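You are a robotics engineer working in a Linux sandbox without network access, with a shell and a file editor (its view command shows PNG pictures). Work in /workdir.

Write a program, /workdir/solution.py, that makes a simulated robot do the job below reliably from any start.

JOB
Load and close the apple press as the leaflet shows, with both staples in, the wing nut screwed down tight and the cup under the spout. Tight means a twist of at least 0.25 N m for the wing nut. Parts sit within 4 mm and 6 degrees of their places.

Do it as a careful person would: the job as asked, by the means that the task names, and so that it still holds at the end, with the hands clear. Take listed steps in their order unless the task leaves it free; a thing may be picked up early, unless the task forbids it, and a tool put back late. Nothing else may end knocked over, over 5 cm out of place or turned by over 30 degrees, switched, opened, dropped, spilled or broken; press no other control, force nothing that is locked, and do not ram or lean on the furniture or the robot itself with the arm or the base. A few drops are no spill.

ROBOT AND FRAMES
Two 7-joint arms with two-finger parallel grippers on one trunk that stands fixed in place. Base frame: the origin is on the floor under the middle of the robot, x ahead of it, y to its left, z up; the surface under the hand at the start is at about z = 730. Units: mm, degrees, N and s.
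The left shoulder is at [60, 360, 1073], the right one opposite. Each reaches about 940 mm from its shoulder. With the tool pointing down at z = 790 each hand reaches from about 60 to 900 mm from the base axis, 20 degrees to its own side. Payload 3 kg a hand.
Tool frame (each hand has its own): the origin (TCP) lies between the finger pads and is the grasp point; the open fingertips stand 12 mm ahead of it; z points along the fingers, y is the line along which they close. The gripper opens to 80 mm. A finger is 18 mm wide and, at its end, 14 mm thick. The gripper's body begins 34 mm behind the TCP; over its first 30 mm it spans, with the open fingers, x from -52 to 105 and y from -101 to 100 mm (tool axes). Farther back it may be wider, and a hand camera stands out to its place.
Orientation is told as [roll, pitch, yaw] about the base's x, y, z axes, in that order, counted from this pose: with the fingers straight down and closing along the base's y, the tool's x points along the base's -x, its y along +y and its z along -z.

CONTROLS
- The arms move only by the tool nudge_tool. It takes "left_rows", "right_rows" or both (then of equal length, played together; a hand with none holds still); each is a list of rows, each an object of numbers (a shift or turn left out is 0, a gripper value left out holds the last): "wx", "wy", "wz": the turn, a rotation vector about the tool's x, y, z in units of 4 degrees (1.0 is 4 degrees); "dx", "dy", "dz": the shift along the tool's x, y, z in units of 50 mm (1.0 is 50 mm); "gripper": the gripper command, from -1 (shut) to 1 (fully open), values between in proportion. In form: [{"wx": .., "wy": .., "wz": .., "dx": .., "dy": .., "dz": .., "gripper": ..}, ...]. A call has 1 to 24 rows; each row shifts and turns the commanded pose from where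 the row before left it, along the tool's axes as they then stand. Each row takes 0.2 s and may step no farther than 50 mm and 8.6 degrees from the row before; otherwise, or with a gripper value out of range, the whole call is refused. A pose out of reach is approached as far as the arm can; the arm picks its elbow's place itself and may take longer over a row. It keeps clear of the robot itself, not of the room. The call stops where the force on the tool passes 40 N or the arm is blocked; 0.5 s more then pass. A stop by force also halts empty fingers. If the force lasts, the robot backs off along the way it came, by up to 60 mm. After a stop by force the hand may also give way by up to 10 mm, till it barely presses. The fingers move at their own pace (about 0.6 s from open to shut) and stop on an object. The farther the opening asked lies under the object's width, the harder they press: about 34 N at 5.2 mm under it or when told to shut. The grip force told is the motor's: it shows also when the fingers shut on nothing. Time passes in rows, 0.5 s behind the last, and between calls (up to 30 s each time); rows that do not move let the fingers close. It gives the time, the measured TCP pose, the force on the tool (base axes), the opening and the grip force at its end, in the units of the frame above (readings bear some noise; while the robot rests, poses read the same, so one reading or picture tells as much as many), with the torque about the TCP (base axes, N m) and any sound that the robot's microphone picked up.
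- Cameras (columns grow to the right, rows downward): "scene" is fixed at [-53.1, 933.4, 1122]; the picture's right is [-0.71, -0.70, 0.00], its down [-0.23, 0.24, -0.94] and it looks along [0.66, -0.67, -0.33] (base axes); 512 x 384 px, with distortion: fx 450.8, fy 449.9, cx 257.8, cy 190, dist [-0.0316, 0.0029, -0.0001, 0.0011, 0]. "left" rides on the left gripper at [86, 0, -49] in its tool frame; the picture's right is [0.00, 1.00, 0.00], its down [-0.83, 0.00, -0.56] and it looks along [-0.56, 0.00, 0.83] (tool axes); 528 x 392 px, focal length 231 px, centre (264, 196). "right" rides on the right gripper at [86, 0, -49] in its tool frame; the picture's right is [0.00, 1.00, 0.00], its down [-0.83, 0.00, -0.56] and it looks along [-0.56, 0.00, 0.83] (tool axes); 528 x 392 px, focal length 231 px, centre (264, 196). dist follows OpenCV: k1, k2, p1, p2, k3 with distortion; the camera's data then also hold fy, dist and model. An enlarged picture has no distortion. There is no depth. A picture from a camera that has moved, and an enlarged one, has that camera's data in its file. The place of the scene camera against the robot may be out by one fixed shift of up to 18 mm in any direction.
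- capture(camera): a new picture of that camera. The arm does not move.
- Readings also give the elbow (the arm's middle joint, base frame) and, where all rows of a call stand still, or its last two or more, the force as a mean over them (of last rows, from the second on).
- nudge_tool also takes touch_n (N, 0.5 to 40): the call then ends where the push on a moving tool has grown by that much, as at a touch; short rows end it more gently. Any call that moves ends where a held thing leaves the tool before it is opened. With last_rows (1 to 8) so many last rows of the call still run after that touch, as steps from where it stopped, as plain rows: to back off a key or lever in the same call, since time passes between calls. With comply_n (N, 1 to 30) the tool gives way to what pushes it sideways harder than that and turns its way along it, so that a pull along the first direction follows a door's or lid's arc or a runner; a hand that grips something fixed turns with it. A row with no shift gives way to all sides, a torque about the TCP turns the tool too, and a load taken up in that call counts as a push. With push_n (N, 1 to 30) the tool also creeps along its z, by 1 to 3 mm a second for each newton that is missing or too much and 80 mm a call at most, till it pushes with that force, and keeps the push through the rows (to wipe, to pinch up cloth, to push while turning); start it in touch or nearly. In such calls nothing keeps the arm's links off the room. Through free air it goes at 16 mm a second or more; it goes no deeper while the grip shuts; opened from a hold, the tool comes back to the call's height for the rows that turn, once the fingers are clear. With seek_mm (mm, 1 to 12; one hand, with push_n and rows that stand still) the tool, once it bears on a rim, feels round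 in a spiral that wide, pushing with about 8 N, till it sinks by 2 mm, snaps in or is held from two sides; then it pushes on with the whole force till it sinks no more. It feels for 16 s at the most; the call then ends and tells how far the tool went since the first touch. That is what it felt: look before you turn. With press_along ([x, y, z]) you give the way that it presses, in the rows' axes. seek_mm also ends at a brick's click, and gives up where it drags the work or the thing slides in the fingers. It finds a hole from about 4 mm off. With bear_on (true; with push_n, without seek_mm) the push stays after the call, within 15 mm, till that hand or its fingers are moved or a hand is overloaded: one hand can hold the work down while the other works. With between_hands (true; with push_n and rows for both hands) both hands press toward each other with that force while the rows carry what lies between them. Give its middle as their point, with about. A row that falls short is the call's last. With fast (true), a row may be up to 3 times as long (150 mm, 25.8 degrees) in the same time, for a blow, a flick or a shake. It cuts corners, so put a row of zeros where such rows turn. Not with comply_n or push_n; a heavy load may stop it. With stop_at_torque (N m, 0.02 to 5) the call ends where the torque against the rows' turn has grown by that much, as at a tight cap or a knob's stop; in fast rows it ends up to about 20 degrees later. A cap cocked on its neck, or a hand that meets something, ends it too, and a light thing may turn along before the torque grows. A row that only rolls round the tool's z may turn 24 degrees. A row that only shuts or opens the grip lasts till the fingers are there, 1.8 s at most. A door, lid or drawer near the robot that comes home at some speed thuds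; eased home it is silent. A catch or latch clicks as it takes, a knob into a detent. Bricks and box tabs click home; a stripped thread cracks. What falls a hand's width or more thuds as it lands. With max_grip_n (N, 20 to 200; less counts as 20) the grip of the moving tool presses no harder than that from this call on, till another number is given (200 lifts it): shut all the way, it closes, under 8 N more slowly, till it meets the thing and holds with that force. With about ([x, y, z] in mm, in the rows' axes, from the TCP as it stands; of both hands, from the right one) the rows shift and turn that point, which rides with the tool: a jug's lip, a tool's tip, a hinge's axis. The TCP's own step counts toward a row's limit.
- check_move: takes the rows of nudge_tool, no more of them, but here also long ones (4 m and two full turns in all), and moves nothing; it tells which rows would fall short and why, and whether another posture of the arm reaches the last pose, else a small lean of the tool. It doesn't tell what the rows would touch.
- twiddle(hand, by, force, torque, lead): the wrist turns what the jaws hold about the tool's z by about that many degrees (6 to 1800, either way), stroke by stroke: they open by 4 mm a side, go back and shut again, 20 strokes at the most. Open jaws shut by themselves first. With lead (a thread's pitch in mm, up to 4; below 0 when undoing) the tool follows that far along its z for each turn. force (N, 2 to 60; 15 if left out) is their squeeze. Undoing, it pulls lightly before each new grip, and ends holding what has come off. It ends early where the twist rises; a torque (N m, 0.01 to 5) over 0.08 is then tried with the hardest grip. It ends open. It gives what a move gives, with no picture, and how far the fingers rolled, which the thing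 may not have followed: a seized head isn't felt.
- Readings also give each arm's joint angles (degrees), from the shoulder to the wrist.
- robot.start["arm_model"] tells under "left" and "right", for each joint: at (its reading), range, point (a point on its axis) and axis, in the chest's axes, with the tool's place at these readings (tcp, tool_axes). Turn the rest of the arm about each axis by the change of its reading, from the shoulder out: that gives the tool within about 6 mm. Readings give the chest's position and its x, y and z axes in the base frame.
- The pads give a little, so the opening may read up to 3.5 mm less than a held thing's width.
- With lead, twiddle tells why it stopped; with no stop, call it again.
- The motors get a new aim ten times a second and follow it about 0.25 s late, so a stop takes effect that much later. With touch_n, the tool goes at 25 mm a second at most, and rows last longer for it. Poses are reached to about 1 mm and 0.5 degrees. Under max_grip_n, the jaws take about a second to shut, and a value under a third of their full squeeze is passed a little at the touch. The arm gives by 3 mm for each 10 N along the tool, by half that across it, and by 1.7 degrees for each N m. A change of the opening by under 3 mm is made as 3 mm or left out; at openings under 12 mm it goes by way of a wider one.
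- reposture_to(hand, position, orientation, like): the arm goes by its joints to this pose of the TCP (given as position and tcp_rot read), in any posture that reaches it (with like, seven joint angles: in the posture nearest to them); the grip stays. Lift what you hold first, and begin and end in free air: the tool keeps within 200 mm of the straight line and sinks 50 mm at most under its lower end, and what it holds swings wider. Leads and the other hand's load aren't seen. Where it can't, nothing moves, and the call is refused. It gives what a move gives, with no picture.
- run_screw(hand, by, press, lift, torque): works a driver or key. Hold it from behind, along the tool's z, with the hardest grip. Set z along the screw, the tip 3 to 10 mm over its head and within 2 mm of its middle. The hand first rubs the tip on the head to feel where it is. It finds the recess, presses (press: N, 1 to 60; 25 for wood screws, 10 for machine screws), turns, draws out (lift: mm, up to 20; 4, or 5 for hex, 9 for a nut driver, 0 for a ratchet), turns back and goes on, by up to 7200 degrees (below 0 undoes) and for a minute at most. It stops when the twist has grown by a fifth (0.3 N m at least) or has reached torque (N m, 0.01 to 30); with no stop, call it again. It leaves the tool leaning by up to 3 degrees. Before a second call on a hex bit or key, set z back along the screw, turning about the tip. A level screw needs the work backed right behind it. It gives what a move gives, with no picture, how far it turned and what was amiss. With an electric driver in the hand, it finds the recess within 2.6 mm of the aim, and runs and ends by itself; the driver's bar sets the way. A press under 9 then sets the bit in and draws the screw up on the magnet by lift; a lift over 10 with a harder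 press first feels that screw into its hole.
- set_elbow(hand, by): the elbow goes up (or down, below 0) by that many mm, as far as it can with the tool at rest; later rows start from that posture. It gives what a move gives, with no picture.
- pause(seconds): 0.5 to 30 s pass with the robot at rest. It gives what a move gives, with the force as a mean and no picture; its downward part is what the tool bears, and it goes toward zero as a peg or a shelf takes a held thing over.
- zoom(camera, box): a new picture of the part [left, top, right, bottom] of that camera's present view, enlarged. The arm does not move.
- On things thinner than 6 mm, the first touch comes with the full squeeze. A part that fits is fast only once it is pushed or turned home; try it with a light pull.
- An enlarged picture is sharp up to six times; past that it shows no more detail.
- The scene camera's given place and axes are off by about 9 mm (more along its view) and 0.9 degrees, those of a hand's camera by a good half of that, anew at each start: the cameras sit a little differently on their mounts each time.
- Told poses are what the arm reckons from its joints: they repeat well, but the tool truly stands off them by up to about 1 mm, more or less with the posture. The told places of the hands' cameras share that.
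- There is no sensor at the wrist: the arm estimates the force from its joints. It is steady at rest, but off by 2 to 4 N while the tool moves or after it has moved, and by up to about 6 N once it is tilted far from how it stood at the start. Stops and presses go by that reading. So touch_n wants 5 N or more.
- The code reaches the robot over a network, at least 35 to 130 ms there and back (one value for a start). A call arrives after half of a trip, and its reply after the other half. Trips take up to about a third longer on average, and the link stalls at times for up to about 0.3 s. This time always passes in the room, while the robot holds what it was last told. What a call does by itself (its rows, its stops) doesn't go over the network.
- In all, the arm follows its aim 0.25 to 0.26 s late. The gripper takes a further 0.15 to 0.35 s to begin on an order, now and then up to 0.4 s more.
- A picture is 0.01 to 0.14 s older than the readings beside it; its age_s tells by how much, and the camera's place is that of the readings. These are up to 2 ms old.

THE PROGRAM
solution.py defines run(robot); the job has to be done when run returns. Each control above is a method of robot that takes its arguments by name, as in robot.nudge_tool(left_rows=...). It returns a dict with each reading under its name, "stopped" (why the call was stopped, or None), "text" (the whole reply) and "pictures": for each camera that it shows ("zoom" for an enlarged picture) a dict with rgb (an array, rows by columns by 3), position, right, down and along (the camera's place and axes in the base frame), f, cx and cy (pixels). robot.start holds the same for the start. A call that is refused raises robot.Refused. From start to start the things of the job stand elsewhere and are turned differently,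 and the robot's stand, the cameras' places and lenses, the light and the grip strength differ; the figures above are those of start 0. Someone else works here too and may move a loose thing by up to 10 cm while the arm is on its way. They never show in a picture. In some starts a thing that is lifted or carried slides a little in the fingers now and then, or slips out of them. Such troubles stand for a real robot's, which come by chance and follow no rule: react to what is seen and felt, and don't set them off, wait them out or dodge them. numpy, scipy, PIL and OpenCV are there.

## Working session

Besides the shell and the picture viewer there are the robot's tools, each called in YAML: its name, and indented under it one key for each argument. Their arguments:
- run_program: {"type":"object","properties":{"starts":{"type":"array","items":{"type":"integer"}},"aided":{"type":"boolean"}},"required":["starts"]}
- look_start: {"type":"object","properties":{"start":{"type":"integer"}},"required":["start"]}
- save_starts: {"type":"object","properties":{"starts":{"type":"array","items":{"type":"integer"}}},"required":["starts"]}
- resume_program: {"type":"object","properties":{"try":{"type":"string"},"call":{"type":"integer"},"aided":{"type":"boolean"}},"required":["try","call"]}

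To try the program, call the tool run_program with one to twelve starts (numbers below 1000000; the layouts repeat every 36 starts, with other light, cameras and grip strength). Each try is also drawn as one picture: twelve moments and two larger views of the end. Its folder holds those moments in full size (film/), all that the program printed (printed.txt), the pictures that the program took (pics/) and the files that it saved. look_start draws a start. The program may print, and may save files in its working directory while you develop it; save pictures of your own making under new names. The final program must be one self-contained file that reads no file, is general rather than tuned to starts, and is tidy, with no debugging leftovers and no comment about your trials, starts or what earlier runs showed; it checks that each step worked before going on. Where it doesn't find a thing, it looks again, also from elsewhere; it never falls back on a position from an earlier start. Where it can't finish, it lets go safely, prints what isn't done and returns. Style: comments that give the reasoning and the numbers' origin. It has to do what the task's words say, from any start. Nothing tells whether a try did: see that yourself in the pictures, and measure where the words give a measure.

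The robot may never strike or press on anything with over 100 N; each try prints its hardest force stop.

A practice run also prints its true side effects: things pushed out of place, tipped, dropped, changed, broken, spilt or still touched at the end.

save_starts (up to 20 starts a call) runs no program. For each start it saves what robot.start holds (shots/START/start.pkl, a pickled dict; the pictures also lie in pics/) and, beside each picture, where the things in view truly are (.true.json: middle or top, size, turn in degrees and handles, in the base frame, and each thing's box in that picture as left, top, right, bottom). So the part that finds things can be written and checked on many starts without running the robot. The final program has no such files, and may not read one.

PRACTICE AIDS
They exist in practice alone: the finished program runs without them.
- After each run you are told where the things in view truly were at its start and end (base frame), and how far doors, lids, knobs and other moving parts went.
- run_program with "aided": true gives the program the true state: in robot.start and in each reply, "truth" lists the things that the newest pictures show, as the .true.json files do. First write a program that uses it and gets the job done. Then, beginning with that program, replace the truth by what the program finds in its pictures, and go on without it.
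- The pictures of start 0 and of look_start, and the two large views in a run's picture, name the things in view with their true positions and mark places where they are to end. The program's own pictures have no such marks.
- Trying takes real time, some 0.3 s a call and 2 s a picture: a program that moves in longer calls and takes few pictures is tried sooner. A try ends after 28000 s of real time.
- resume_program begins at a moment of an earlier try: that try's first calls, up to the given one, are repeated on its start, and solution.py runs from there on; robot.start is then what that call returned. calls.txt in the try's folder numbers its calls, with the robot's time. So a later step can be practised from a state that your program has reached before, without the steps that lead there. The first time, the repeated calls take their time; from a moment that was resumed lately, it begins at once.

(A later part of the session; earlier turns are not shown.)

```bash
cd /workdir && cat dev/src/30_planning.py
```

```text
# ---------------------------------------------------------------- reach and room

WRIST = 207.0  # behind the TCP, from the arm's model
# Balls of 62 mm radius cover wrist and forearm with some 10 mm to spare:
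# so far towards the elbow, and so far to the side of its shell.
BULK, BALLS = 62.0, np.array([(0, 0), (0, 70), (75, 70), (150, 40), (220, 0), (300, 0)])
IMPOSSIBLE = 50.0  # the cost of a frame that the arm cannot reach


class Arm:
    """The arm's kinematics from robot.start["arm_model"], for many postures at a time."""

    def __init__(self, start, hand):
        model = start["arm_model"][hand]
        chest = frame(start["chest position"], np.array(start["chest axes"]).T)
        self.at = np.array(model["at"], float)
        self.low, self.high = np.array(model["range"], float).T
        self.low[3] = 36  # the elbow's bend at which the arm is fully stretched
        self.points = apply(chest, model["point"])
        self.axes = np.array(model["axis"]) @ chest[:3, :3].T
        self.axes /= norm(self.axes, axis=1)[:, None]
        self.tool = chest @ frame(model["tcp"], Rotation.from_matrix(np.array(model["tool_axes"]).T).as_matrix())
        self.shoulder = self.points[0]
        self.balls = BALLS * [-1, 1] * np.sign(self.axes[4] @ (self.points[5] - self.points[3]))  # the arms are mirrored
        self.columns = np.array([apply(chest, start["arm_model"][side]["point"][0])[:2] for side in HANDS])
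        self.easy = np.array([0, 10, 0, 110, 0, 70, (self.low[6] + self.high[6]) / 2])

    def forward(self, joints):
        """The tool's frame, and a point and the direction of each joint's axis."""
        turn, shift = np.tile(np.eye(3), (len(joints), 1, 1)), np.zeros((len(joints), 3))
        points, axes = [], []
        for point, axis, angle in zip(self.points, self.axes, np.radians(joints - self.at).T):
            points.append(turn @ point + shift)
            axes.append(turn @ axis)
            cross = np.cross(np.eye(3), axis)
            turn = turn @ (np.eye(3) + np.sin(angle)[:, None, None] * cross
                           + (1 - np.cos(angle))[:, None, None] * (cross @ cross))
            shift = points[-1] - turn @ point
        tool = np.tile(np.eye(4), (len(joints), 1, 1))
        tool[:, :3, :3], tool[:, :3, 3] = turn @ self.tool[:3, :3], turn @ self.tool[:3, 3] + shift
        return tool, np.stack(points, 1), np.stack(axes, 1)

    def clear(self, tools):
        """Whether hand and wrist keep off the columns, 180 mm thick, that the two arms stand on."""
        probes = np.array([[0, 100, -70], [0, -100, -70], [110, 0, -50], [0, 0, -WRIST], [0, 0, -WRIST - 70]])
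        points = np.einsum("nij,kj->nki", tools[:, :2, :3], probes) + tools[:, None, :2, 3]
        return (norm(points[:, :, None] - self.columns, axis=3).min(2) > [135, 135, 135, 195, 185]).all(1)

    def approach(self, joints, goals, rounds, relax=0.0):
        """Damped least squares towards the goals; relax eases the posture meanwhile.

        Gives the joints and what is left of the way in mm (a degree counts as 5 mm).
        """
        for left in range(rounds, -1, -1):
            tool, points, axes = self.forward(joints)
            turn = Rotation.from_matrix(goals[:, :3, :3] @ tool[:, :3, :3].transpose(0, 2, 1)).as_rotvec()
            error = np.hstack([(goals[:, :3, 3] - tool[:, :3, 3]) / 300, turn])
            if left == 0:
                return joints, np.where(self.clear(goals), 300 * norm(error, axis=1), np.inf)
            jacobian = np.concatenate([np.cross(axes, tool[:, None, :3, 3] - points) / 300, axes], 2)
            stuck = np.minimum(joints - self.low, self.high - joints) < 0.5
            pull = np.zeros_like(joints)
            if left > 3:
                near = np.clip(25 - (joints - self.low), 0, 25) - np.clip(25 - (self.high - joints), 0, 25)
                pull = relax * np.radians((self.easy - joints) * [0.1, 0.3, 1, 0, 0.15, 0.1, 0] + near)
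            weighted = jacobian * np.where(stuck, 0.1, 1)[..., None]
            wanted = error - np.einsum("nji,nj->ni", jacobian, pull)
            gram = jacobian.transpose(0, 2, 1) @ weighted + 3e-4 * np.eye(6)
            step = np.degrees(pull + (weighted @ np.linalg.solve(gram, wanted[..., None]))[..., 0])
            step *= np.minimum(1, 20 / (np.abs(step).max(1, keepdims=True) + 1e-9))
            joints = np.clip(joints + step, self.low, self.high)

    def strain(self, joints, miss, relief):
        """0 for an easy posture, more near the joints' ends or with the forearm near a thing, else infinite."""
        room = np.minimum(joints - self.low, self.high - joints)
        tight = (np.clip(1 - room / [25, 25, 25, 22, 25, 25, 25], 0, 1) ** 2).max(1)
        elbow_out = np.abs(np.sin(np.radians(joints[:, 1])) * np.sin(np.radians(joints[:, 2])))
        _, points, axes = self.forward(joints)
        gap = relief.distance(points[:, 5, None] + self.balls @ axes[:, 4:6]).min(1) - BULK
        near = 3 * np.clip(1 - gap / 45, 0, 1) ** 2 + np.clip(10 - gap, 0, 14)
        cost = 3 * tight + 1.5 * elbow_out + (joints[:, 4] / 120) ** 2 + near
        return np.where((miss < 1.5) & (room.min(1) > 1.5) & (gap > -4), cost, np.inf)

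    def solve(self, goals, relief):
        """An elbow-up posture for each goal, and its strain."""
        goals = np.asarray(goals)
        wrist = goals[:, :3, 3] - WRIST * goals[:, :3, 2] - self.shoulder
        bearing = np.degrees(np.arctan2(wrist[:, 1], wrist[:, 0]))
        heading = np.degrees(np.arctan2(-goals[:, 0, 1], goals[:, 1, 1]))
        seed = np.tile(self.easy, (len(goals), 1))
        seed[:, 0] = bearing * np.sign(self.axes[0, 2])
        seed[:, 6] += wrap((heading - bearing) * np.sign(self.axes[6, 2]) - self.easy[6])
        joints, miss = self.approach(np.clip(seed, self.low + 5, self.high - 5), goals, 30, relax=0.3)
        return joints, self.strain(joints, miss, relief)

    def follow(self, joints, paths, relief):
        """The last postures and all strains along paths of frames, moving as little as the robot's control does."""
        joints, strains = np.broadcast_to(joints, (len(paths), 7)), []
        for goals in np.asarray(paths).transpose(1, 0, 2, 3):
            joints, miss = self.approach(joints, goals, 3)
            strains.append(self.strain(joints, miss, relief))
        return joints, np.stack(strains, 1)

    def best_way(self, joints, start, path, relief, load):
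        """The easiest way from start to a path that the arm then follows: its cost, its frames, the last posture."""
        ways, costs = zip(*ways_over(relief, start, path[0], load))
        postures, strains = self.follow(joints, [way + path for way in ways], relief)
        beyond = np.isinf(strains)
        strains[beyond] = 0
        costs = costs + IMPOSSIBLE * beyond.sum(1) + strains[:, -len(path):].max(1) + 0.3 * strains.max(1)
        best = costs.argmin()
        return costs[best], ways[best], postures[best]

    def roll_room(self, joints):
        """How far the tool can still roll forwards about its z, till the last joint is 30 degrees from its end."""
        forwards = self.axes[6] @ self.tool[:3, 2] > 0
        return (self.high[6] - joints[6] if forwards else joints[6] - self.low[6]) - 30

    def gate(self, pose):
        """A frame turned like this one, within easy reach and 110 mm above the screw."""
        wrist = (pose[:3, 3] - WRIST * pose[:3, 2] - self.shoulder)[:2]
        pull = wrist * (np.clip(norm(wrist), 330, 520) / norm(wrist) - 1)
        return shifted(at_height(pose, TABLE + SCREW_TOP + 110), *pull)


class Relief:
    """The heights of all things over a grid. Grips come and go vertically, so this is all they need."""

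    CELL = 2.0
    CORNER = np.array([-200.0, -1100.0])
    SHAPE = (750, 1250)

    def __init__(self, things):
        self.heights = np.full(self.SHAPE, TABLE, np.float32)
        self.grown = {}
        for thing in things:
            for solid in thing.kind.shape.solids:
                self.add(solid, thing.pose)
        self.tree = cKDTree(np.vstack([np.zeros((0, 3))] + [apply(thing.pose, thing.kind.points) for thing in things]))

    def add(self, solid, pose):
        cells = (apply(pose, solid.corners)[:, :2] - self.CORNER) / self.CELL
        low = np.clip(np.floor(cells.min(0)).astype(int), 0, self.SHAPE)
        high = np.clip(np.ceil(cells.max(0)).astype(int) + 1, 0, self.SHAPE)
        grid = np.mgrid[low[0]:high[0], low[1]:high[1]].transpose(1, 2, 0) * self.CELL + self.CORNER
        planes = solid.planes @ inv(pose)
        level = -(grid @ planes[:, :2].T + planes[:, 3]) / (planes[:, 2] + 1e-9)
        top, bottom = level[..., planes[:, 2] >= -1e-9].min(-1), level[..., planes[:, 2] < -1e-9].max(-1)
        patch = self.heights[low[0]:high[0], low[1]:high[1]]
        np.maximum(patch, np.where(top >= bottom, top, 0), out=patch, casting="unsafe")

    def distance(self, points):
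        """How far the points are from the table or the nearest thing."""
        return np.minimum(self.tree.query(points, distance_upper_bound=2 * BULK)[0], points[..., 2] - TABLE)

    def under(self, points, margin):
        """The greatest height within margin of each point, sideways."""
        if margin not in self.grown:
            size = 2 * int(round(margin / self.CELL)) + 1
            self.grown[margin] = cv2.dilate(self.heights, cv2.getStructuringElement(cv2.MORPH_ELLIPSE, (size, size)))
        cells = np.clip(np.rint((points[..., :2] - self.CORNER) / self.CELL), 0, np.subtract(self.SHAPE, 1)).astype(int)
        return self.grown[margin][cells[..., 0], cells[..., 1]]

    def clearance(self, poses, points, margin):
        """For each pose, how high its points stay above all that is within margin of them sideways."""
        return np.array([(moved[:, 2] - self.under(moved, margin)).min() for moved in (apply(pose, points) for pose in poses)])

    def crowding(self, tool, opening):
        """0 where the hand has ample room, more where it has little, infinite where it does not fit."""
        if (self.clearance([tool], finger_points(opening), 0)[0] < 0.5
                or self.clearance([tool], HOUSING_POINTS, 2)[0] < 2):
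            return np.inf
        tight = [self.clearance([tool], finger_points(opening), 2)[0] < 0.5,
                 self.clearance([tool], HOUSING_POINTS, 6)[0] < 4,
                 self.clearance([tool], HOUSING_POINTS, 12)[0] < 4]
        return float(np.dot(tight, [1.0, 1.0, 0.4]))


# ---------------------------------------------------------------- planning a transfer

HOVER = 60.0  # the look before a grip is taken from this far above it
LIFT = 40.0  # a part is lifted straight by this much; that draws a staple out of its holder
RELEASE = 8.0  # the jaws open by this much to let go
OPENINGS = (26.0, 12.0)  # and by this much more than the part's width to take it
DETOUR = 2.5  # the cost of putting a part down on the way, on the scale of strain and crowding
AWKWARD = 6.5  # a detour is weighed once the straight transfer costs more than this
DESPERATE = 16.0  # and dragging once that does too
MEETING_POINTS = ((490, -60, TABLE + 180), (490, -30, TABLE + 280), (490, 0, TABLE + 380))  # both arms reach here
WAIT = 220.0  # the hands wait this far back from where they meet
# A way at best stays above the tallest loose part wherever that may stand. For more cost it
# goes as high as the screw, for the forearm's sake, or hugs the table, for the reach's.
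FLOORS = ((TABLE + BASKET_HEIGHT, 0.0), (TABLE + SCREW_TOP, 0.3), (TABLE, 0.8))


class Goal:
    """A pose for a part and the way in to it: on the table, or at a place, riding with the stand."""

    def __init__(self, pose, place=None, stand=None):
        self.own, self.place, self.stand = pose, place, stand
        self.entry, self.rise, self.fall = (place.entry, place.rise, place.fall) if place else ((0, 0), LIFT, 0.0)

    def at(self, x=0.0, y=0.0, z=0.0):
        return (self.stand.pose if self.place else np.eye(4)) @ shifted(self.own, x, y, z)

    def above(self):
        return self.at(z=self.rise)

    def outside(self):
        return self.at(*self.entry, self.rise)

    def crowding(self, grip, relief):
        """The worst crowding of the hand where it lets go and on its level way in."""
        cost = relief.crowding(self.at(z=self.fall) @ grip.tool, min(grip.span + RELEASE, 80))
        for share in np.linspace(1, 0, int(norm(self.entry) / 8), endpoint=False):
            if np.isfinite(cost):
                cost = max(cost, relief.crowding(self.at(*share * np.array(self.entry), self.rise) @ grip.tool, grip.span))
        return cost

    def paths(self, start, grip, load, relief):
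        """The tool's paths from a grip at start to the release, with their costs."""
        for way, cost in ways_over(relief, shifted(start, z=LIFT), self.outside() @ grip.tool, load):
            yield [*way, self.above() @ grip.tool, self.at() @ grip.tool], cost


class Drag(Goal):
    """A pose to which a part is drawn over the table, by shut fingers that bear on its top."""

    def paths(self, start, grip, load, relief):
        path = [between(start, self.at() @ grip.tool, share) for share in np.linspace(0.1, 1, 10)]
        if all(np.isfinite(relief.crowding(tool, 0)) for tool in path):
            yield path, 0.0


class Meeting(Goal):
    """A pose in the air at which the other hand takes a part over, to carry it onward to a goal or the table."""

    def __init__(self, pose, giving, hand, grip, onward):
        super().__init__(pose)
        self.hand, self.grip, self.onward = hand, grip, onward
        self.back = -WAIT * (pose @ giving.tool)[:3, 2]

    def above(self):
        return self.at(*self.back / 2)

    def outside(self):
        return self.at(*self.back)


@dataclass
class Plan:
    """One transfer: a hand takes a thing with a grip and carries it to a goal."""

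    hand: str
    thing: Thing
    grip: Grip
    opening: float
    goal: Goal
    cost: float
    strain: float = 0.0
    joints: np.ndarray = None  # at the start of the path
    path: list = None  # of the tool, from above the grip to the release


def ways_over(relief, start, end, load):
    """Ways up, across and down again, with their costs.

    They turn either way round and keep the hand and the points of its load 16 mm clear of all things.
    """
    points = np.vstack([HOUSING_POINTS, load])
    short = yaw_of(frame(axes=end[:3, :3] @ start[:3, :3].T))
    for turn in [short] + [short - np.sign(short) * 360] * int(abs(short) > 25):
        rest = frame(end[:3, 3], rot([0, 0, -turn]) @ end[:3, :3])
        line = [between(start, rest, share) for share in np.linspace(0, 1, 49)]
        line = [frame(pose[:3, 3], rot([0, 0, k / 48 * turn]) @ pose[:3, :3]) for k, pose in enumerate(line)]
        gaps = relief.clearance(line, points, 16)
        lowest = np.array([(points @ pose[2, :3]).min() + pose[2, 3] for pose in line])
        for floor, cost in FLOORS:
            heights = np.array(line)[:, 2, 3] + np.maximum(16 - np.minimum(gaps, lowest - floor), 0)
< truncated lines 280-302 >
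...back, extra in ((0, 0), (0, OPENINGS[1]), (12, OPENINGS[1]), (30, OPENINGS[1]), (60, OPENINGS[1])):
            points = apply(inv(still) @ backed(moving, back), np.vstack([near, finger_points(width + extra)]))
            if in_hand(points, still_width, margin).any():
                return True
    return False


@cache
def go_together(giving, taking):
    return not hands_clash(giving.tool, giving.width, taking.tool, taking.width, 5.0)


class Planner:
    """Picks hand, grip and way. A choice is a pair of a hand and a grip."""

    def __init__(self, arms):
        self.arms = arms

    def choose(self, things, parts, goals, table):
        """Plans that bring one of the parts to one of the goals, or a stage towards it."""
        kind, everything = parts[0].kind, Relief(things)
        direct = self.gives(goals, kind.upright.choices, Relief(besides(things, *parts)))
        plans, stages = [], {}
        for part in parts:
            relief = Relief(besides(things, part))
            takes = {(hand, grip): take for (hand, grip), take in self.takes([part.pose], part.rest.choices, everything)[0].items()
                     if not grip.skew or relief.clearance([grip.swung(part.pose)], kind.points, 4)[0] > -1}
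            gives = direct if part.rest is kind.upright else self.meetings(part, direct, relief)
            plans += self.route(self.pair(part, takes, gives), relief)
            stages[part] = takes, gives, relief
        if min((plan.cost for plan in plans), default=np.inf) > AWKWARD:
            plans += [plan for part in parts for plan in self.via_table(part, *stages[part], table)]
        if direct and min((plan.cost for plan in plans), default=np.inf) > DESPERATE:
            plans += [plan for part in parts for plan in self.drags(part, stages[part][2], everything, table)]
        return plans

    def strains(self, choices, tools, relief):
        """For each choice, the worst strain among its tool frames."""
        strains = np.full(len(choices), np.inf)
        for hand, arm in self.arms.items():
            own = [i for i, choice in enumerate(choices) if choice[0] == hand]
            if own:
                _, each = arm.solve(np.concatenate([tools[i] for i in own]), relief)
                strains[own] = each.reshape(len(own), -1).max(1)
        return strains

    def takes(self, poses, choices, relief):
        """For a part at each of the poses, {choice: (opening, cost)} of the choices that fit."""
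        options, tools = [], []
        for index, pose in enumerate(poses):
            fits = {grip: self.opening(pose, grip, relief) for grip in {grip: None for _, grip in choices}}
            for choice in choices:
                if fits[choice[1]]:
                    options.append((index, choice, *fits[choice[1]]))
                    tools.append([shifted(pose @ choice[1].tool, z=z) for z in (0, HOVER)])
        found = [{} for _ in poses]
        for (index, choice, opening, cost), strain in zip(options, self.strains([o[1] for o in options], tools, relief)):
            if np.isfinite(strain):
                found[index][choice] = opening, cost + strain
        return found

    @staticmethod
    def opening(pose, grip, relief):
        """The widest opening with which the grip fits, and its cost; None if it does not fit."""
        for extra in OPENINGS:
            opening = min(80.0, grip.span + extra) if grip.width else 0.0
            cost = relief.crowding(pose @ grip.tool, opening)
            if np.isfinite(cost):
                return opening, grip.cost + cost + (OPENINGS[0] - extra) / 20
        return None

    def gives(self, goals, choices, relief):
        """{choice: [(goal, cost)]} of the choices that can put a part down at one of the goals."""
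        options, tools = [], []
        for goal in goals:
            fits = {grip: goal.crowding(grip, relief) for grip in {grip: None for _, grip in choices}
                    if grip.exact or not goal.place}
            for choice in choices:
                if np.isfinite(fits.get(choice[1], np.inf)):
                    options.append((choice, goal, fits[choice[1]]))
                    tools.append([goal.at() @ choice[1].tool, shifted(goal.outside() @ choice[1].tool, z=20)])
        found = {}
        for (choice, goal, cost), strain in zip(options, self.strains([o[0] for o in options], tools, relief)):
            if np.isfinite(strain):
                found.setdefault(choice, []).append((goal, cost + strain))
        return found

    @staticmethod
    def pair(thing, takes, gives):
        return [Plan(choice[0], thing, choice[1], opening, goal, cost + more)
                for choice, (opening, cost) in takes.items() for goal, more in gives.get(choice, [])]

    def route(self, plans, relief, tries=20):
        """Those of the cheapest plans for one thing whose whole path the arm can follow."""
        routed = []
        for hand, arm in self.arms.items():
            tried = []
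            for plan in sorted((plan for plan in plans if plan.hand == hand), key=lambda plan: plan.cost)[:tries]:
                take = plan.thing.pose @ plan.grip.tool
                load = load_of(plan.thing.kind, inv(plan.grip.tool), plan.grip.span)
                tried += [replace(plan, cost=plan.cost + cost, path=[shifted(take, z=HOVER), take, *path])
                          for path, cost in plan.goal.paths(take, plan.grip, load, relief)]
            if tried:
                starts, _ = arm.solve([plan.path[0] for plan in tried], relief)
                strains = arm.follow(starts, [plan.path for plan in tried], relief)[1].max(1)
                routed += [replace(plan, joints=start, strain=strain, cost=plan.cost + strain)
                           for plan, start, strain in zip(tried, starts, strains) if np.isfinite(strain)]
        return routed

    def via_table(self, thing, takes, gives, relief, table):
        """The first legs of transfers in which the thing is put down on a free spot and taken anew."""
        onward = {choice: min(cost for _, cost in found) for choice, found in gives.items()}
        first = best_choices({choice: cost for choice, (_, cost) in takes.items()})
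        goals, later = table_goals(thing.kind, thing.rest, relief, table), {}
        for goal, retakes in zip(goals, self.takes([goal.at() for goal in goals], best_choices(onward), relief)):
            if thing.rest is STAPLE.upright:
                later[goal] = 4 * DETOUR  # it falls over there, and has to be handed over
            elif retakes:
                later[goal] = DETOUR * (1 + thing.detours) + min(cost + onward[choice] for choice, (_, cost) in retakes.items())
        plans = self.pair(thing, takes, self.gives(list(later), first, relief))
        return self.route([replace(plan, cost=plan.cost + later[plan.goal]) for plan in plans], relief)

    def aside(self, things, thing, table):
        """Plans that put a thing down on a free spot."""
        relief = Relief(besides(things, thing))
        takes = self.takes([thing.pose], thing.rest.choices, Relief(things))[0]
        first = best_choices({choice: cost for choice, (_, cost) in takes.items()})
        gives = self.gives(table_goals(thing.kind, thing.rest, relief, table), first, relief)
        return self.route(self.pair(thing, takes, gives), relief)

    def drags(self, thing, relief, everything, table):
        """Plans that draw a thing over the table to where a grip fits it."""
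        shape, middle = thing.kind.shape, thing.middle()
        corners = apply(thing.pose, shape.corners)
        length = max((thing.pose[:3, :3] * np.ptp(shape.corners, axis=0)).T * [1, 1, 0], key=norm)
        ways = np.array([rot([0, 0, turn]) @ length for turn in range(0, 360, 30)]) / norm(length)
        # The first 15 mm are not checked: the thing may touch what it has come to lie against.
        moves = [(k, shifted(thing.pose, *ways[k] * far)) for k, far in itertools.product(range(12), (30, 60, 100))
                 if relief.clearance([shifted(thing.pose, *ways[k] * step) for step in range(15, far + 10, 10)],
                                     thing.kind.points, 2).min() > -1
                 and cv2.pointPolygonTest(np.float32(table), (middle + ways[k] * far)[:2], True) > shape.radius]
        retakes = self.takes([pose for _, pose in moves], thing.rest.choices, relief)
        foot, plans = corners[corners[:, 2] < corners[:, 2].min() + 8], []
        for spot in middle + np.outer([0, 0.3, -0.3], length):
            top = Relief([thing]).under(spot, 10)
            # The thing tips unless its foot reaches ahead of the push and its weight by the friction (0.45) times the height.
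            ahead = ((foot - (2 * spot + middle) / 3) @ ways.T).max(0)
            grips = [Grip(*spot[:2], top + 1, heading, lean, 0, norm(spot - middle) / 30)
                     for heading, lean in itertools.product(range(0, 360, 30), (0, -20, 20, -40, 40)) if ahead.min() > 0]
            for grip in grips:
                grip.tool, grip.rest = inv(thing.pose) @ grip.tool, thing.rest
            takes = self.takes([thing.pose], list(itertools.product(HANDS, grips)), everything)[0]
            goals = [(Drag(pose), DETOUR * (3 + thing.detours) + min(cost for _, cost in found.values()))
                     for (k, pose), found in zip(moves, retakes) if found and ahead[k] > 0.45 * (top - TABLE)]
            plans += self.pair(thing, takes, dict.fromkeys(takes, goals))
        return self.route(plans, relief, tries=100)

    def free_spot(self, hand, grip, thing, relief, table):
        """A goal on the table for a thing that is held already; a little above it if the hand does not get so low."""
        goals = table_goals(thing.kind, grip.rest, relief, table)
        for height in (0, 10, 20, 30):
            for found in self.gives([Goal(goal.at(z=height)) for goal in goals], [(hand, grip)], relief).values():
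                return min(found, key=lambda pair: pair[1] + np.dot(apart(pair[0].at(), thing.pose), [1 / 300, 1 / 120]))[0]
        raise Trouble(f"there is no room to put the {thing.kind.name} down", thing)

    def meetings(self, part, direct, relief):
        """Like gives, for a part that has tipped over.

        One hand cannot right it so near the table. So it hands the part over in the air, and
        the other takes it with a grip for the upright part: at best one that reaches a goal directly.
        """
        alone = Thing(part.kind, upright(0, 0, TABLE + 200, 0))
        onward, own = {}, Relief([alone])
        for hand, grip in part.kind.upright.choices:
            if grip.exact and ((hand, grip) in direct or part.kind is not STAPLE) and self.opening(alone.pose, grip, own):
                goal, cost = min(direct.get((hand, grip), [(None, DETOUR + 3)]), key=lambda option: option[1])
                onward[hand, grip] = goal, grip.cost + cost
        ranked, options = sorted(onward, key=lambda choice: onward[choice][1]), []
        for hand, grip in (choice for choice in part.rest.choices if choice[1].exact):
            for taker in itertools.islice((other for other in ranked if other[0] != hand and go_together(grip, other[1])), 3):
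                goal, cost = onward[taker]
                options += [((hand, grip), Meeting(pose, grip, *taker, goal), cost + (pose[2, 3] - TABLE) / 250)
                            for pose in meeting_poses(**{hand: grip.tool, taker[0]: taker[1].tool})]
        costs = np.array([cost for _, _, cost in options])
        for choices in ([choice for choice, _, _ in options], [(meeting.hand, meeting.grip) for _, meeting, _ in options]):
            tools = [meeting.at() @ grip.tool for (_, meeting, _), (_, grip) in zip(options, choices)]
            costs += self.strains(choices, [[tool, backed(tool, WAIT)] for tool in tools], relief)
        found = {}
        for index in np.argsort(costs)[:np.isfinite(costs).sum()]:
            choice, meeting, _ = options[index]
            tools = (backed(meeting.at() @ grip.tool, back) for grip in (choice[1], meeting.grip) for back in (0, WAIT / 2))
            if len(found.get(choice, [])) < 2 and relief.clearance(tools, HOUSING_POINTS, 16).min() > 25:
                found.setdefault(choice, []).append((meeting, costs[index]))
        return found

    def viewpoints(self, point, relief, count=4):
        """A hand, and frames from which its camera sees the point from sides that differ."""
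        tools = [frame(point, tool_axes(heading, lean)) @ frame(-CAMERA[:3, 3] - distance * SIGHT)
                 for heading, lean, distance in itertools.product(range(-180, 180, 30), (0, -18, 25), (250, 340))]
        tools = np.array(tools)[relief.clearance(tools, np.vstack([HOUSING_POINTS, finger_points(80)]), 16) > 40]
        sights, tours = tools[:, :3, :3] @ SIGHT, []
        for hand, arm in self.arms.items():
            costs = arm.solve(tools, relief)[1] + norm(tools[:, :3, 3] - point, axis=1) / 100
            chosen, total = [], 0.0
            while len(chosen) < count and np.isfinite(costs).any():
                chosen.append(costs.argmin())
                total += costs.min()
                costs = costs + 8 * np.exp(-(norm(sights - sights[chosen[-1]], axis=1) / 0.45) ** 2)
            tours.append((total if chosen else np.inf, hand, sorted(set(chosen))))
        _, hand, chosen = min(tours)
        return hand, tools[chosen]


def meeting_poses(left, right):
    """Poses for a part at which two hands, given in its frame, come from their own sides."""
    across = Rotation.align_vectors([[0, 1, 0]], [right[:3, 2] - left[:3, 2]])[0].as_matrix()
    for spin, point in itertools.product(range(0, 360, 30), MEETING_POINTS):
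        axes = rot([0, spin, 0]) @ across
        if axes[2] @ left[:3, 2] < 0.1:
            yield frame(point, axes) @ frame(-(left[:3, 3] + right[:3, 3]) / 2)


def best_choices(costs, count=6):
    """The cheapest few choices of each hand."""
    ranked = sorted(costs, key=costs.get)
    return [choice for hand in HANDS for choice in [choice for choice in ranked if choice[0] == hand][:count]]


def table_goals(kind, rest, relief, table, count=20):
    """Goals all ways round on spots within the table's outline, spread out and with the most room."""
    free, radius = np.zeros(Relief.SHAPE, np.uint8), kind.shape.radius
    cv2.fillConvexPoly(free, np.int32((table - Relief.CORNER) / Relief.CELL)[:, ::-1].copy(), 1)
    room = np.minimum(cv2.distanceTransform(free * (relief.heights <= TABLE), cv2.DIST_L2, 5) * Relief.CELL, radius + 90)
    spots = []
    while len(spots) < count and room.max() > radius + 12:
        i, j = np.unravel_index(room.argmax(), room.shape)
        spots.append(np.array([i, j]) * Relief.CELL + Relief.CORNER)
        cv2.circle(room, (int(j), int(i)), int(110 / Relief.CELL), 0, -1)
    return [Goal(rest.at(*spot, TABLE, yaw)) for spot in spots for yaw in range(0, rest.period or 30, 30)]
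```

```bash
cd /workdir && cat dev/src/40_hands.py && sed -n 1,300p dev/src/60_job.py
```

```text
# ---------------------------------------------------------------- moving the hands

class Link:
    """The robot, with the latest of each reading."""

    def __init__(self, robot):
        self.robot, self.readings = robot, dict(robot.start)

    def call(self, tool, **arguments):
        try:
            reply = getattr(self.robot, tool)(**arguments)
        except self.robot.Refused as refusal:
            raise Trouble(f"{tool} was refused: {refusal}") from None
        self.readings.update(reply)
        return reply


def rows_along(start, way, step, turn):
    """Rows from start through the frames of the way, at most step mm and turn degrees each."""
    rows = []
    for goal in way:
        distance, angle = apart(start, goal)
        count = int(np.ceil(max(distance / step, angle / turn, 1e-6)))
        poses = [between(start, goal, k / count) for k in range(count + 1)]
        for before, after in zip(poses, poses[1:]):
            change = inv(before) @ after
            values = map(float, [*change[:3, 3] / 50, *rotvec(change[:3, :3]) / 4])
            rows.append(dict(zip(("dx", "dy", "dz", "wx", "wy", "wz"), values)))
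        start = goal
    return rows


class Hand:
    TOUCH = 7.0  # clear of the 2 to 4 N by which the force of a moving arm is off

    def __init__(self, link, name):
        self.link, self.name = link, name
        self.arm, self.camera = Arm(link.readings, name), Camera()
        self.thing, self.grip, self.held = None, None, None  # what it holds, how, and that thing's frame in the tool's

    def reading(self, key):
        return np.array(self.link.readings[f"{self.name}_{key}"], float)

    @property
    def pose(self):
        axes = Rotation.from_euler("xyz", self.reading("tcp_rot"), degrees=True).as_matrix() @ DOWN
        return frame(self.reading("position"), axes)

    @property
    def joints(self):
        return self.reading("joint angles")

    @property
    def width(self):
        return float(self.reading("grip_width"))

    def load(self):
        return load_of(self.thing.kind, self.held, self.width) if self.thing else finger_points(80)

    def tool_for(self, pose):
        """The tool's frame that puts the held thing at this pose."""
        return pose @ inv(self.held)

    def look(self):
        picture = self.link.call("capture", camera=self.name)["pictures"][self.name]
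        self.check_hold()
        return View(picture, self.camera, self.pose, self.width)

    def play(self, rows, **options):
        """Plays any number of rows and tells why they stopped, if they did."""
        for first in range(0, len(rows), 24):
            stopped = self.link.call("nudge_tool", **{f"{self.name}_rows": rows[first:first + 24]}, **options)["stopped"]
            self.check_hold("left the tool" in (stopped or ""))
            if stopped:
                return stopped
        return None

    def check_hold(self, slipped=False):
        if self.thing:
            self.thing.pose = self.pose @ self.held
            if slipped or self.width < 2:
                thing, self.thing = self.thing, None
                raise Lost(thing, "slipped out of the fingers")

    def move(self, *way, step=40.0, turn=8.0, **options):
        stopped = self.play(rows_along(self.pose, way, step, turn), **options)
        distance, angle = apart(self.pose, way[-1])
        if stopped or distance > 8 or angle > 3:
            raise Trouble(f"the {self.name} hand ended {distance:.0f} mm short ({stopped or 'out of reach'})")

    def feel(self, goal, step=5.0, touch=TOUCH):
        """Moves gently towards the goal and tells whether something was touched on the way."""
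        return bool(self.play(rows_along(self.pose, [goal], step, 2.0), touch_n=touch))

    def settle(self, goal):
        """The joints stick by up to 1 mm; a few more steps take that out."""
        for _ in range(3):
            distance, angle = apart(self.pose, goal)
            if distance < 0.45 and angle < 0.35:
                return
            self.move(goal, step=10.0, turn=3.0)

    def reaches(self, way):
        reply = self.link.call("check_move", **{f"{self.name}_rows": rows_along(self.pose, way, 1000.0, 90.0)})
        return "every row is in reach" in reply["text"]

    def reposture(self, goal, joints):
        angles = Rotation.from_matrix(goal[:3, :3] @ DOWN).as_euler("xyz", degrees=True)
        self.link.call("reposture_to", hand=self.name, position=goal[:3, 3].tolist(),
                       orientation=angles.tolist(), like=joints.tolist())
        self.check_hold()

    def jaws(self, opening):
        self.play([{"gripper": float(np.clip(opening / 40 - 1, -1, 1))}])

    def roll(self, angle, step, **options):
        count = int(np.ceil(abs(angle) / step))
        return self.play([{"wz": float(angle / count / 4)}] * count, **options)

    def come_to(self, thing, grip):
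        """Feels the last of the way to a grip. Beside a flat part the fingertips may just touch the table."""
        tool = thing.pose @ grip.tool
        if not self.feel(tool):
            self.settle(tool)
        elif apart(self.pose, tool)[0] > 2.5:
            raise Trouble(f"the {self.name} hand touched something on its way to the {thing.kind.name}", thing)

    def grasp(self, thing, grip):
        self.jaws(0)
        slack = 4 if grip.exact else 9
        if not grip.width - slack < self.width < grip.span + slack:
            raise Trouble(f"the jaws shut to {self.width:.0f} mm on the {thing.kind.name}, not to {grip.width:.0f}", thing)
        self.thing, self.grip, self.held = thing, grip, inv(self.pose) @ thing.pose

    def draw(self, goal):
        """Slides what lies under the shut fingers along; the pads have more friction than the table."""
        rows = [{}] * 5 + rows_along(self.pose, [at_height(goal, self.pose[2, 3])], 5.0, 2.0)
        self.play(rows, push_n=8, press_along=(-self.pose[2, :3]).tolist())
        self.move(shifted(self.pose, z=HOVER), step=15.0)

    def lower(self, pose, fall=0.0):
        """Lowers the held part by feel to about this pose and tells whether it got down there."""
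        tool = self.tool_for(pose)
        if not (self.pose[2, 3] > tool[2, 3] + fall + 7 and self.feel(shifted(tool, z=fall + 6), step=4.0)):
            self.feel(shifted(tool, z=-10), step=1.2)
        return self.pose[2, 3] - tool[2, 3] < fall + 2.8

    def let_go(self, by):
        self.thing = None
        self.jaws(self.width + by)


# ---------------------------------------------------------------- the job

# Where the hands survey the table from, 360 mm above it: x, y, heading and lean.
STATIONS = {"right": [(680, -300, 0, 0), (640, -60, 25, 0), (450, -380, -70, 20), (450, -60, 60, 20), (560, -200, 160, 20)],
            "left": [(680, 250, 0, 0), (640, 600, 25, 0), (430, 620, 70, 20), (450, 200, -60, 20), (560, 400, -160, 20)]}
OTHER_STATIONS = {"right": [(720, -160, -30, 0), (600, -460, -100, 10), (400, -220, 0, 15), (560, -20, 110, 15)],
                  "left": [(720, 440, 30, 0), (580, 720, 100, 10), (400, 420, 0, 15), (580, 120, -110, 15)]}
# The parts that are easiest to tell come first; what is known is left out of the later searches.
SEARCH_ORDER = (STAND, PLATE, NUT, BOARD, LEAFLET, HOLDER, BASKET, BAG, BLOCK, CUP, STAPLE)
MOVED = 100.0  # the most that a thing is moved by, from the task
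NEARBY = 2.1 * MOVED  # one that falls may roll about as far again
SEEN, HELD, GONE = 0.45, 0.4, 0.3  # an outline's support: a thing in its place has over 0.5, bare table under 0.2
IN_HAND = [(0.8, 0.5, 0.6, 0.6, 1, 0.6), (5, 0.5, 5, 2, 6, 3)]  # spreads in the tool's axes: as gripped, and slid
ASKEW = (3, 3, 4, 4, 4, 3)  # the spread of a part that may have caught on an edge
ASKEW_FALL = 15.0  # a part that has turned in the fingers touches the table this much sooner
OFF_SHIFT, OFF_TURN = 2.6, 4.5  # the task's 4 mm and 6 degrees, less the cameras' error
STRAYED = 1.35  # a part that others rest on is only put on anew if it is off by so many times that
TIGHT = 0.8  # N m: the task's 0.25, with room for a reading that is off by 0.2
MOST_ATTEMPTS = 18  # for one part: transfers, stages on the way, and recoveries


def screw_gap(stand, points):
    """How near to the screw those of the points are that lie lower than its top."""
    local = apply(inv(stand.pose), points)
    return norm(local[local[:, 2] < SCREW_TOP + 8, :2], axis=1).min(initial=np.inf)


class Job:
    def __init__(self, link):
        self.hands = {name: Hand(link, name) for name in HANDS}
        self.planner = Planner({name: hand.arm for name, hand in self.hands.items()})
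        self.steps = leaflet_steps()
        self.things, self.table = [], None
        self.setbacks = Counter()  # for each choice of hand and grip

    # ------------------------------------------------------------ what is where

    def all_of(self, kind):
        return [thing for thing in self.things if thing.kind is kind]

    @property
    def stand(self):
        return self.all_of(STAND)[0]

    def press(self):
        return self.all_of(STAND) + [thing for thing in self.things if thing.place]

    def loose(self, *kinds):
        return [thing for thing in besides(self.things, *self.press()) if not kinds or thing.kind in kinds]

    def missing(self):
        return [kind for kind in SEARCH_ORDER if len(self.all_of(kind)) < kind.count]

    def undone(self):
        """The open places of each step that is not done, in the leaflet's order."""
        steps = [besides(step, *(thing.place for thing in self.things)) for step in self.steps]
        return [places for places in steps if places]

    def step_of(self, part):
        """The number of the step that has put a part in its place; below 0 if it is loose."""
        return max((k for k, step in enumerate(self.steps) if part.place in step), default=-1)

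    def relief(self, hand):
        return Relief(besides(self.things, hand.thing))

    def off_screw(self, thing):
        return norm(thing.middle()[:2] - self.stand.pose[:2, 3])

    def misfit(self, thing, place):
        """How far a part is off its place, as a share of what is allowed."""
        errors, middle = [], thing.kind.shape.middle
        for pose in place.poses():
            own = inv(self.stand.pose @ pose) @ thing.pose
            turn = norm(rotvec(own[:3, :3])) if place.period else tilt_of(own)
            errors.append(max(norm(apply(own, middle) - middle) / OFF_SHIFT, turn / OFF_TURN))
        return min(errors)

    def adopt(self):
        """Counts the parts that sit in their places, up to the first open step. The nut has to be tight as well."""
        for places in self.undone():
            for place in places:
                for part in self.loose(place.kind):
                    if part.kind is not NUT and self.misfit(part, place) < 1:
                        part.place = place
            if besides(places, *(thing.place for thing in self.things)):
                return

    # ------------------------------------------------------------ getting about

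    def travel(self, hand, path, joints=None, strain=None):
        """Brings the hand to the path's start, in a posture from which it can follow the rest."""
        arm, load, relief = hand.arm, hand.load(), self.relief(hand)
        if joints is None:
            (joints,), (strain,) = arm.solve(path[:1], relief)
        cost, way, _ = arm.best_way(hand.joints, hand.pose, path, relief, load)
        # A change of posture swings the hand about, so with a load it is the last resort.
        if cost < (IMPOSSIBLE if hand.thing else min(strain + 1.6, IMPOSSIBLE)) and hand.reaches(way):
            return self.follow(hand, way)
        gate = arm.gate(path[0])
        cost, way, joints = arm.best_way(joints, path[0], [gate], relief, load)
        if cost >= IMPOSSIBLE:
            raise Trouble(f"the {hand.name} hand finds no way")
        self.rise(hand)
        hand.reposture(gate, joints)
        self.follow(hand, way[::-1] + path[:1])

    def follow(self, hand, way):
        """The stand may have been moved since it was last seen, so the hand nears the screw by feel."""
        points = np.vstack([HOUSING_POINTS, hand.load()])
        gaps = [min([screw_gap(stand, apply(pose, points)) for stand in self.all_of(STAND)] + [MOVED + 16])
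                for pose in (hand.pose, *way)]
        for wary, legs in itertools.groupby(zip(np.diff(gaps) < 0, way), key=lambda leg: leg[0]):
            # 12 N are clear of a turning arm's error in force, and well short of what shifts or tips the stand.
            options = dict(step=20.0, touch_n=12.0) if wary else dict(step=30.0, turn=7.0) if hand.thing else {}
            try:
                hand.move(*(pose for _, pose in legs), **options)
            except Trouble as trouble:
                trouble.thing = trouble.thing or (self.stand if wary else None)
                raise

    def rise(self, hand):
        hand.move(*hand.arm.best_way(hand.joints, hand.pose, [hand.arm.gate(hand.pose)], self.relief(hand), hand.load())[1])

    def park(self, hand):
        """Beside its own shoulder the hand is out of the other arm's way."""
        side = np.sign(hand.arm.shoulder[1])
        pose = frame((270, 620 * side, TABLE + 430), tool_axes(50 * side, 0))
        if apart(hand.pose, pose)[0] > 20:
            self.travel(hand, [pose])

    def call_up(self, name):
        for hand in self.hands.values():
            if hand.name != name:
                self.park(hand)
        return self.hands[name]

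    # ------------------------------------------------------------ looking

    def tour(self, name, tools):
        """The views of one hand from those of the frames that it gets to."""
        hand, views = self.call_up(name), []
        hand.jaws(80)
        for tool in tools:
            try:
                self.travel(hand, [tool])
            except Trouble as trouble:
                print(f"One view is left out: {trouble}.")
            else:
                views.append(hand.look())
        return views

    def survey(self):
        """Looks over the whole table, and again from elsewhere if something is missing."""
        views = []
        for stations in (STATIONS, OTHER_STATIONS):
            for name, spots in stations.items():
                views += self.tour(name, [frame((x, y, TABLE + 360), tool_axes(*angles)) for x, y, *angles in spots])
            if self.table is None:
                self.first_sight(views)
            else:
                self.recognise(views, WORKSPACE)
            if not self.missing():
                return

    def first_sight(self, views):
        """The fingers show how each camera sits, the bare table its colour cast. All parts stand upright so far."""
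        for hand in self.hands.values():
            own = [view for view in views if view.camera is hand.camera]
            calibrate(own, hand.camera)
            hand.camera.tint = table_tint(own)
        self.table = table_outline(views)
        for kinds in (SEARCH_ORDER[:4], SEARCH_ORDER[4:-1]):
            self.find(views, kinds, WORKSPACE, fallen=False)
            # Each thing is seen from several sides, which also trims the cameras' places.
            bodies = [Body([thing], thing.slack(5)) for thing in self.things]
            refine(views, bodies + [mount(hand.camera) for hand in self.hands.values()], self.things, (4, 3, 2, 1.5))
        self.find(views, [STAPLE], WORKSPACE, fallen=False)

    def find(self, views, kinds, window, fallen):
        for kind in kinds:
            seats = [self.stand.pose @ pose for places in self.undone()[:1] for place in places
                     for pose in place.poses() if place.kind is kind and self.all_of(STAND)]
            seats += [holder.pose @ frame((0, side * HOLDER_SEAT, HOLDER_TOP - PRONG))
                      for holder in self.all_of(HOLDER) for side in (1, -1) if kind is STAPLE]
            finder = Finder(views, kind, self.things, self.table, window)
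            self.things += finder.find(seats, fallen and bool(kind.upright.choices))[:kind.count - len(self.all_of(kind))]

    def recognise(self, views, window):
        """Checks the things that the views show, and looks for those that are missing."""
        if self.all_of(STAND):
            self.find_press(views, window)
        for thing in self.loose():
            within = ((window[0] < thing.middle()[:2]) & (thing.middle()[:2] < window[1])).all()
            if within and self.support_of(views, thing, least=80) < SEEN:
                self.things.remove(thing)
        for part, pose in self.strays(views).items():
            # It has to be put on anew, and so has all that came after it.
            later = [thing for thing in self.things if self.step_of(thing) > self.step_of(part) >= 0]
            for thing in [part, *later]:
                thing.place = None
            part.pose = pose
        self.find(views, self.missing(), window, fallen=True)
        if self.all_of(STAND):
            self.adopt()

    def strays(self, views):
        """The poses of those parts of the last two steps that seem to have been pushed out of their places.

        Once the plate is on, it holds the stack down and hides it.
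        """
        last, found = max(map(self.step_of, self.things), default=0), {}
        for part in self.press()[1:] if not any(plate.place for plate in self.all_of(PLATE)) else []:
            kept = part.pose
            if self.step_of(part) >= last - 1 and (self.support_of(views, part, least=80) < GONE
                                                   or self.misfit(part, part.place) > STRAYED):
                found[part] = part.pose
            part.pose = kept
        return found

    def look_around(self, trouble):
        """Looks from several sides at the thing that a trouble was about, or at where it was last."""
        thing, others = trouble.thing, besides(self.things, trouble.thing)
        lost = isinstance(trouble, Lost) and thing in self.loose()
        if lost:
            # The hand keeps clear of where it would have come down.
            thing.pose = shifted(thing.pose, z=-max(Relief(others).clearance([thing.pose], thing.kind.points, 0)[0], 0))
        try:
            views = self.tour(*self.planner.viewpoints(thing.middle(), Relief(self.things)))
        finally:
            self.things = others if lost else self.things
        if views:
            self.recognise(views, thing.middle()[:2] + [[-NEARBY], [NEARBY]])

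    def support_of(self, views, thing, least=25):
        """Measures a thing anew and tells its outline's support; 1 if too little of it is in sight to doubt it."""
        share = locate(views, [thing], self.things, [thing.slack(3)], least=least)
        if share is None:
            return 1.0
        if thing.pose[2, 3] > TABLE + BASE_TOP / 2:
            askew = Thing(thing.kind, thing.pose)
            better = locate(views, [askew], besides(self.things, thing), [ASKEW], least=least) or 0.0
            if better > share + 0.1 and askew.rest.tilt(askew.pose) > LEVEL:
                thing.pose, share = askew.pose, better
        return share

    def measure_press(self, views):
        share = locate(views, self.press(), self.things, [level(0.8, 0.25), level(2.5, 1)], self.stand.pose, least=60)
        if share is not None and share < GONE:
            raise Lost(self.stand)

    def find_press(self, views, window):
        try:
            self.measure_press(views)
        except Lost:
            guesses = Finder(views, STAND, self.loose(), self.table, window).guesses(STAND.upright, [0], 4)
            locate(views, self.press(), self.things, [level(8, 5)], starts=[self.stand.pose, *guesses])

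    def measure_held(self, hand):
        """Takes a picture, measures how the part lies in the fingers and gives the view."""
        view, thing = hand.look(), hand.thing
        if hand.grip.exact:
            # Along the line of sight a fit can wander, so it takes a much better one to show a slide.
            starts = [thing.pose, view.tool @ inv(hand.grip.tool)]
            if (locate([view], [thing], self.things, IN_HAND, view.tool, starts, margin=0.18) or 1) < HELD:
                raise Trouble(f"the {thing.kind.name} does not lie in the fingers as it was gripped")
            hand.held = inv(view.tool) @ thing.pose
        return view

    # ------------------------------------------------------------ taking and giving

    def reach_for(self, hand, plan):
        """Brings the fingers to where the plan has them, checking on the way that all is still as it was."""
        thing, grip = plan.thing, plan.grip
        self.travel(hand, plan.path, plan.joints, plan.strain)
        if not hand.reaches(plan.path[1:]):
            raise Trouble(f"the {hand.name} arm cannot follow the way for the {thing.kind.name}")
        hand.jaws(plan.opening)
        views, planned = [hand.look()], thing.middle()
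        if self.support_of(views, thing) < SEEN:
            raise Lost(thing)
        for other in besides(self.loose(), thing):
            if norm(other.middle() - planned) < 260 and self.support_of(views, other, least=80) < GONE:
                raise Lost(other)
        self.measure_press(views)
        hand.move(shifted(thing.pose @ grip.tool, z=HOVER - 10))
        hand.come_to(thing, grip)
        # One more look, since the thing may have been moved during the way down.
        if (locate([hand.look()], [Thing(thing.kind, thing.pose)], besides(self.things, thing), [thing.slack(2)]) or 1) < GONE:
            raise Lost(thing)

    def take(self, hand, thing, grip):
        if thing.kind is BLOCK and grip.exact:
            self.check_side(hand, thing, grip)
        hand.grasp(thing, grip)
        hand.move(*self.way_up(hand), step=12.0)
        self.measure_held(hand)

    def way_up(self, hand):
```

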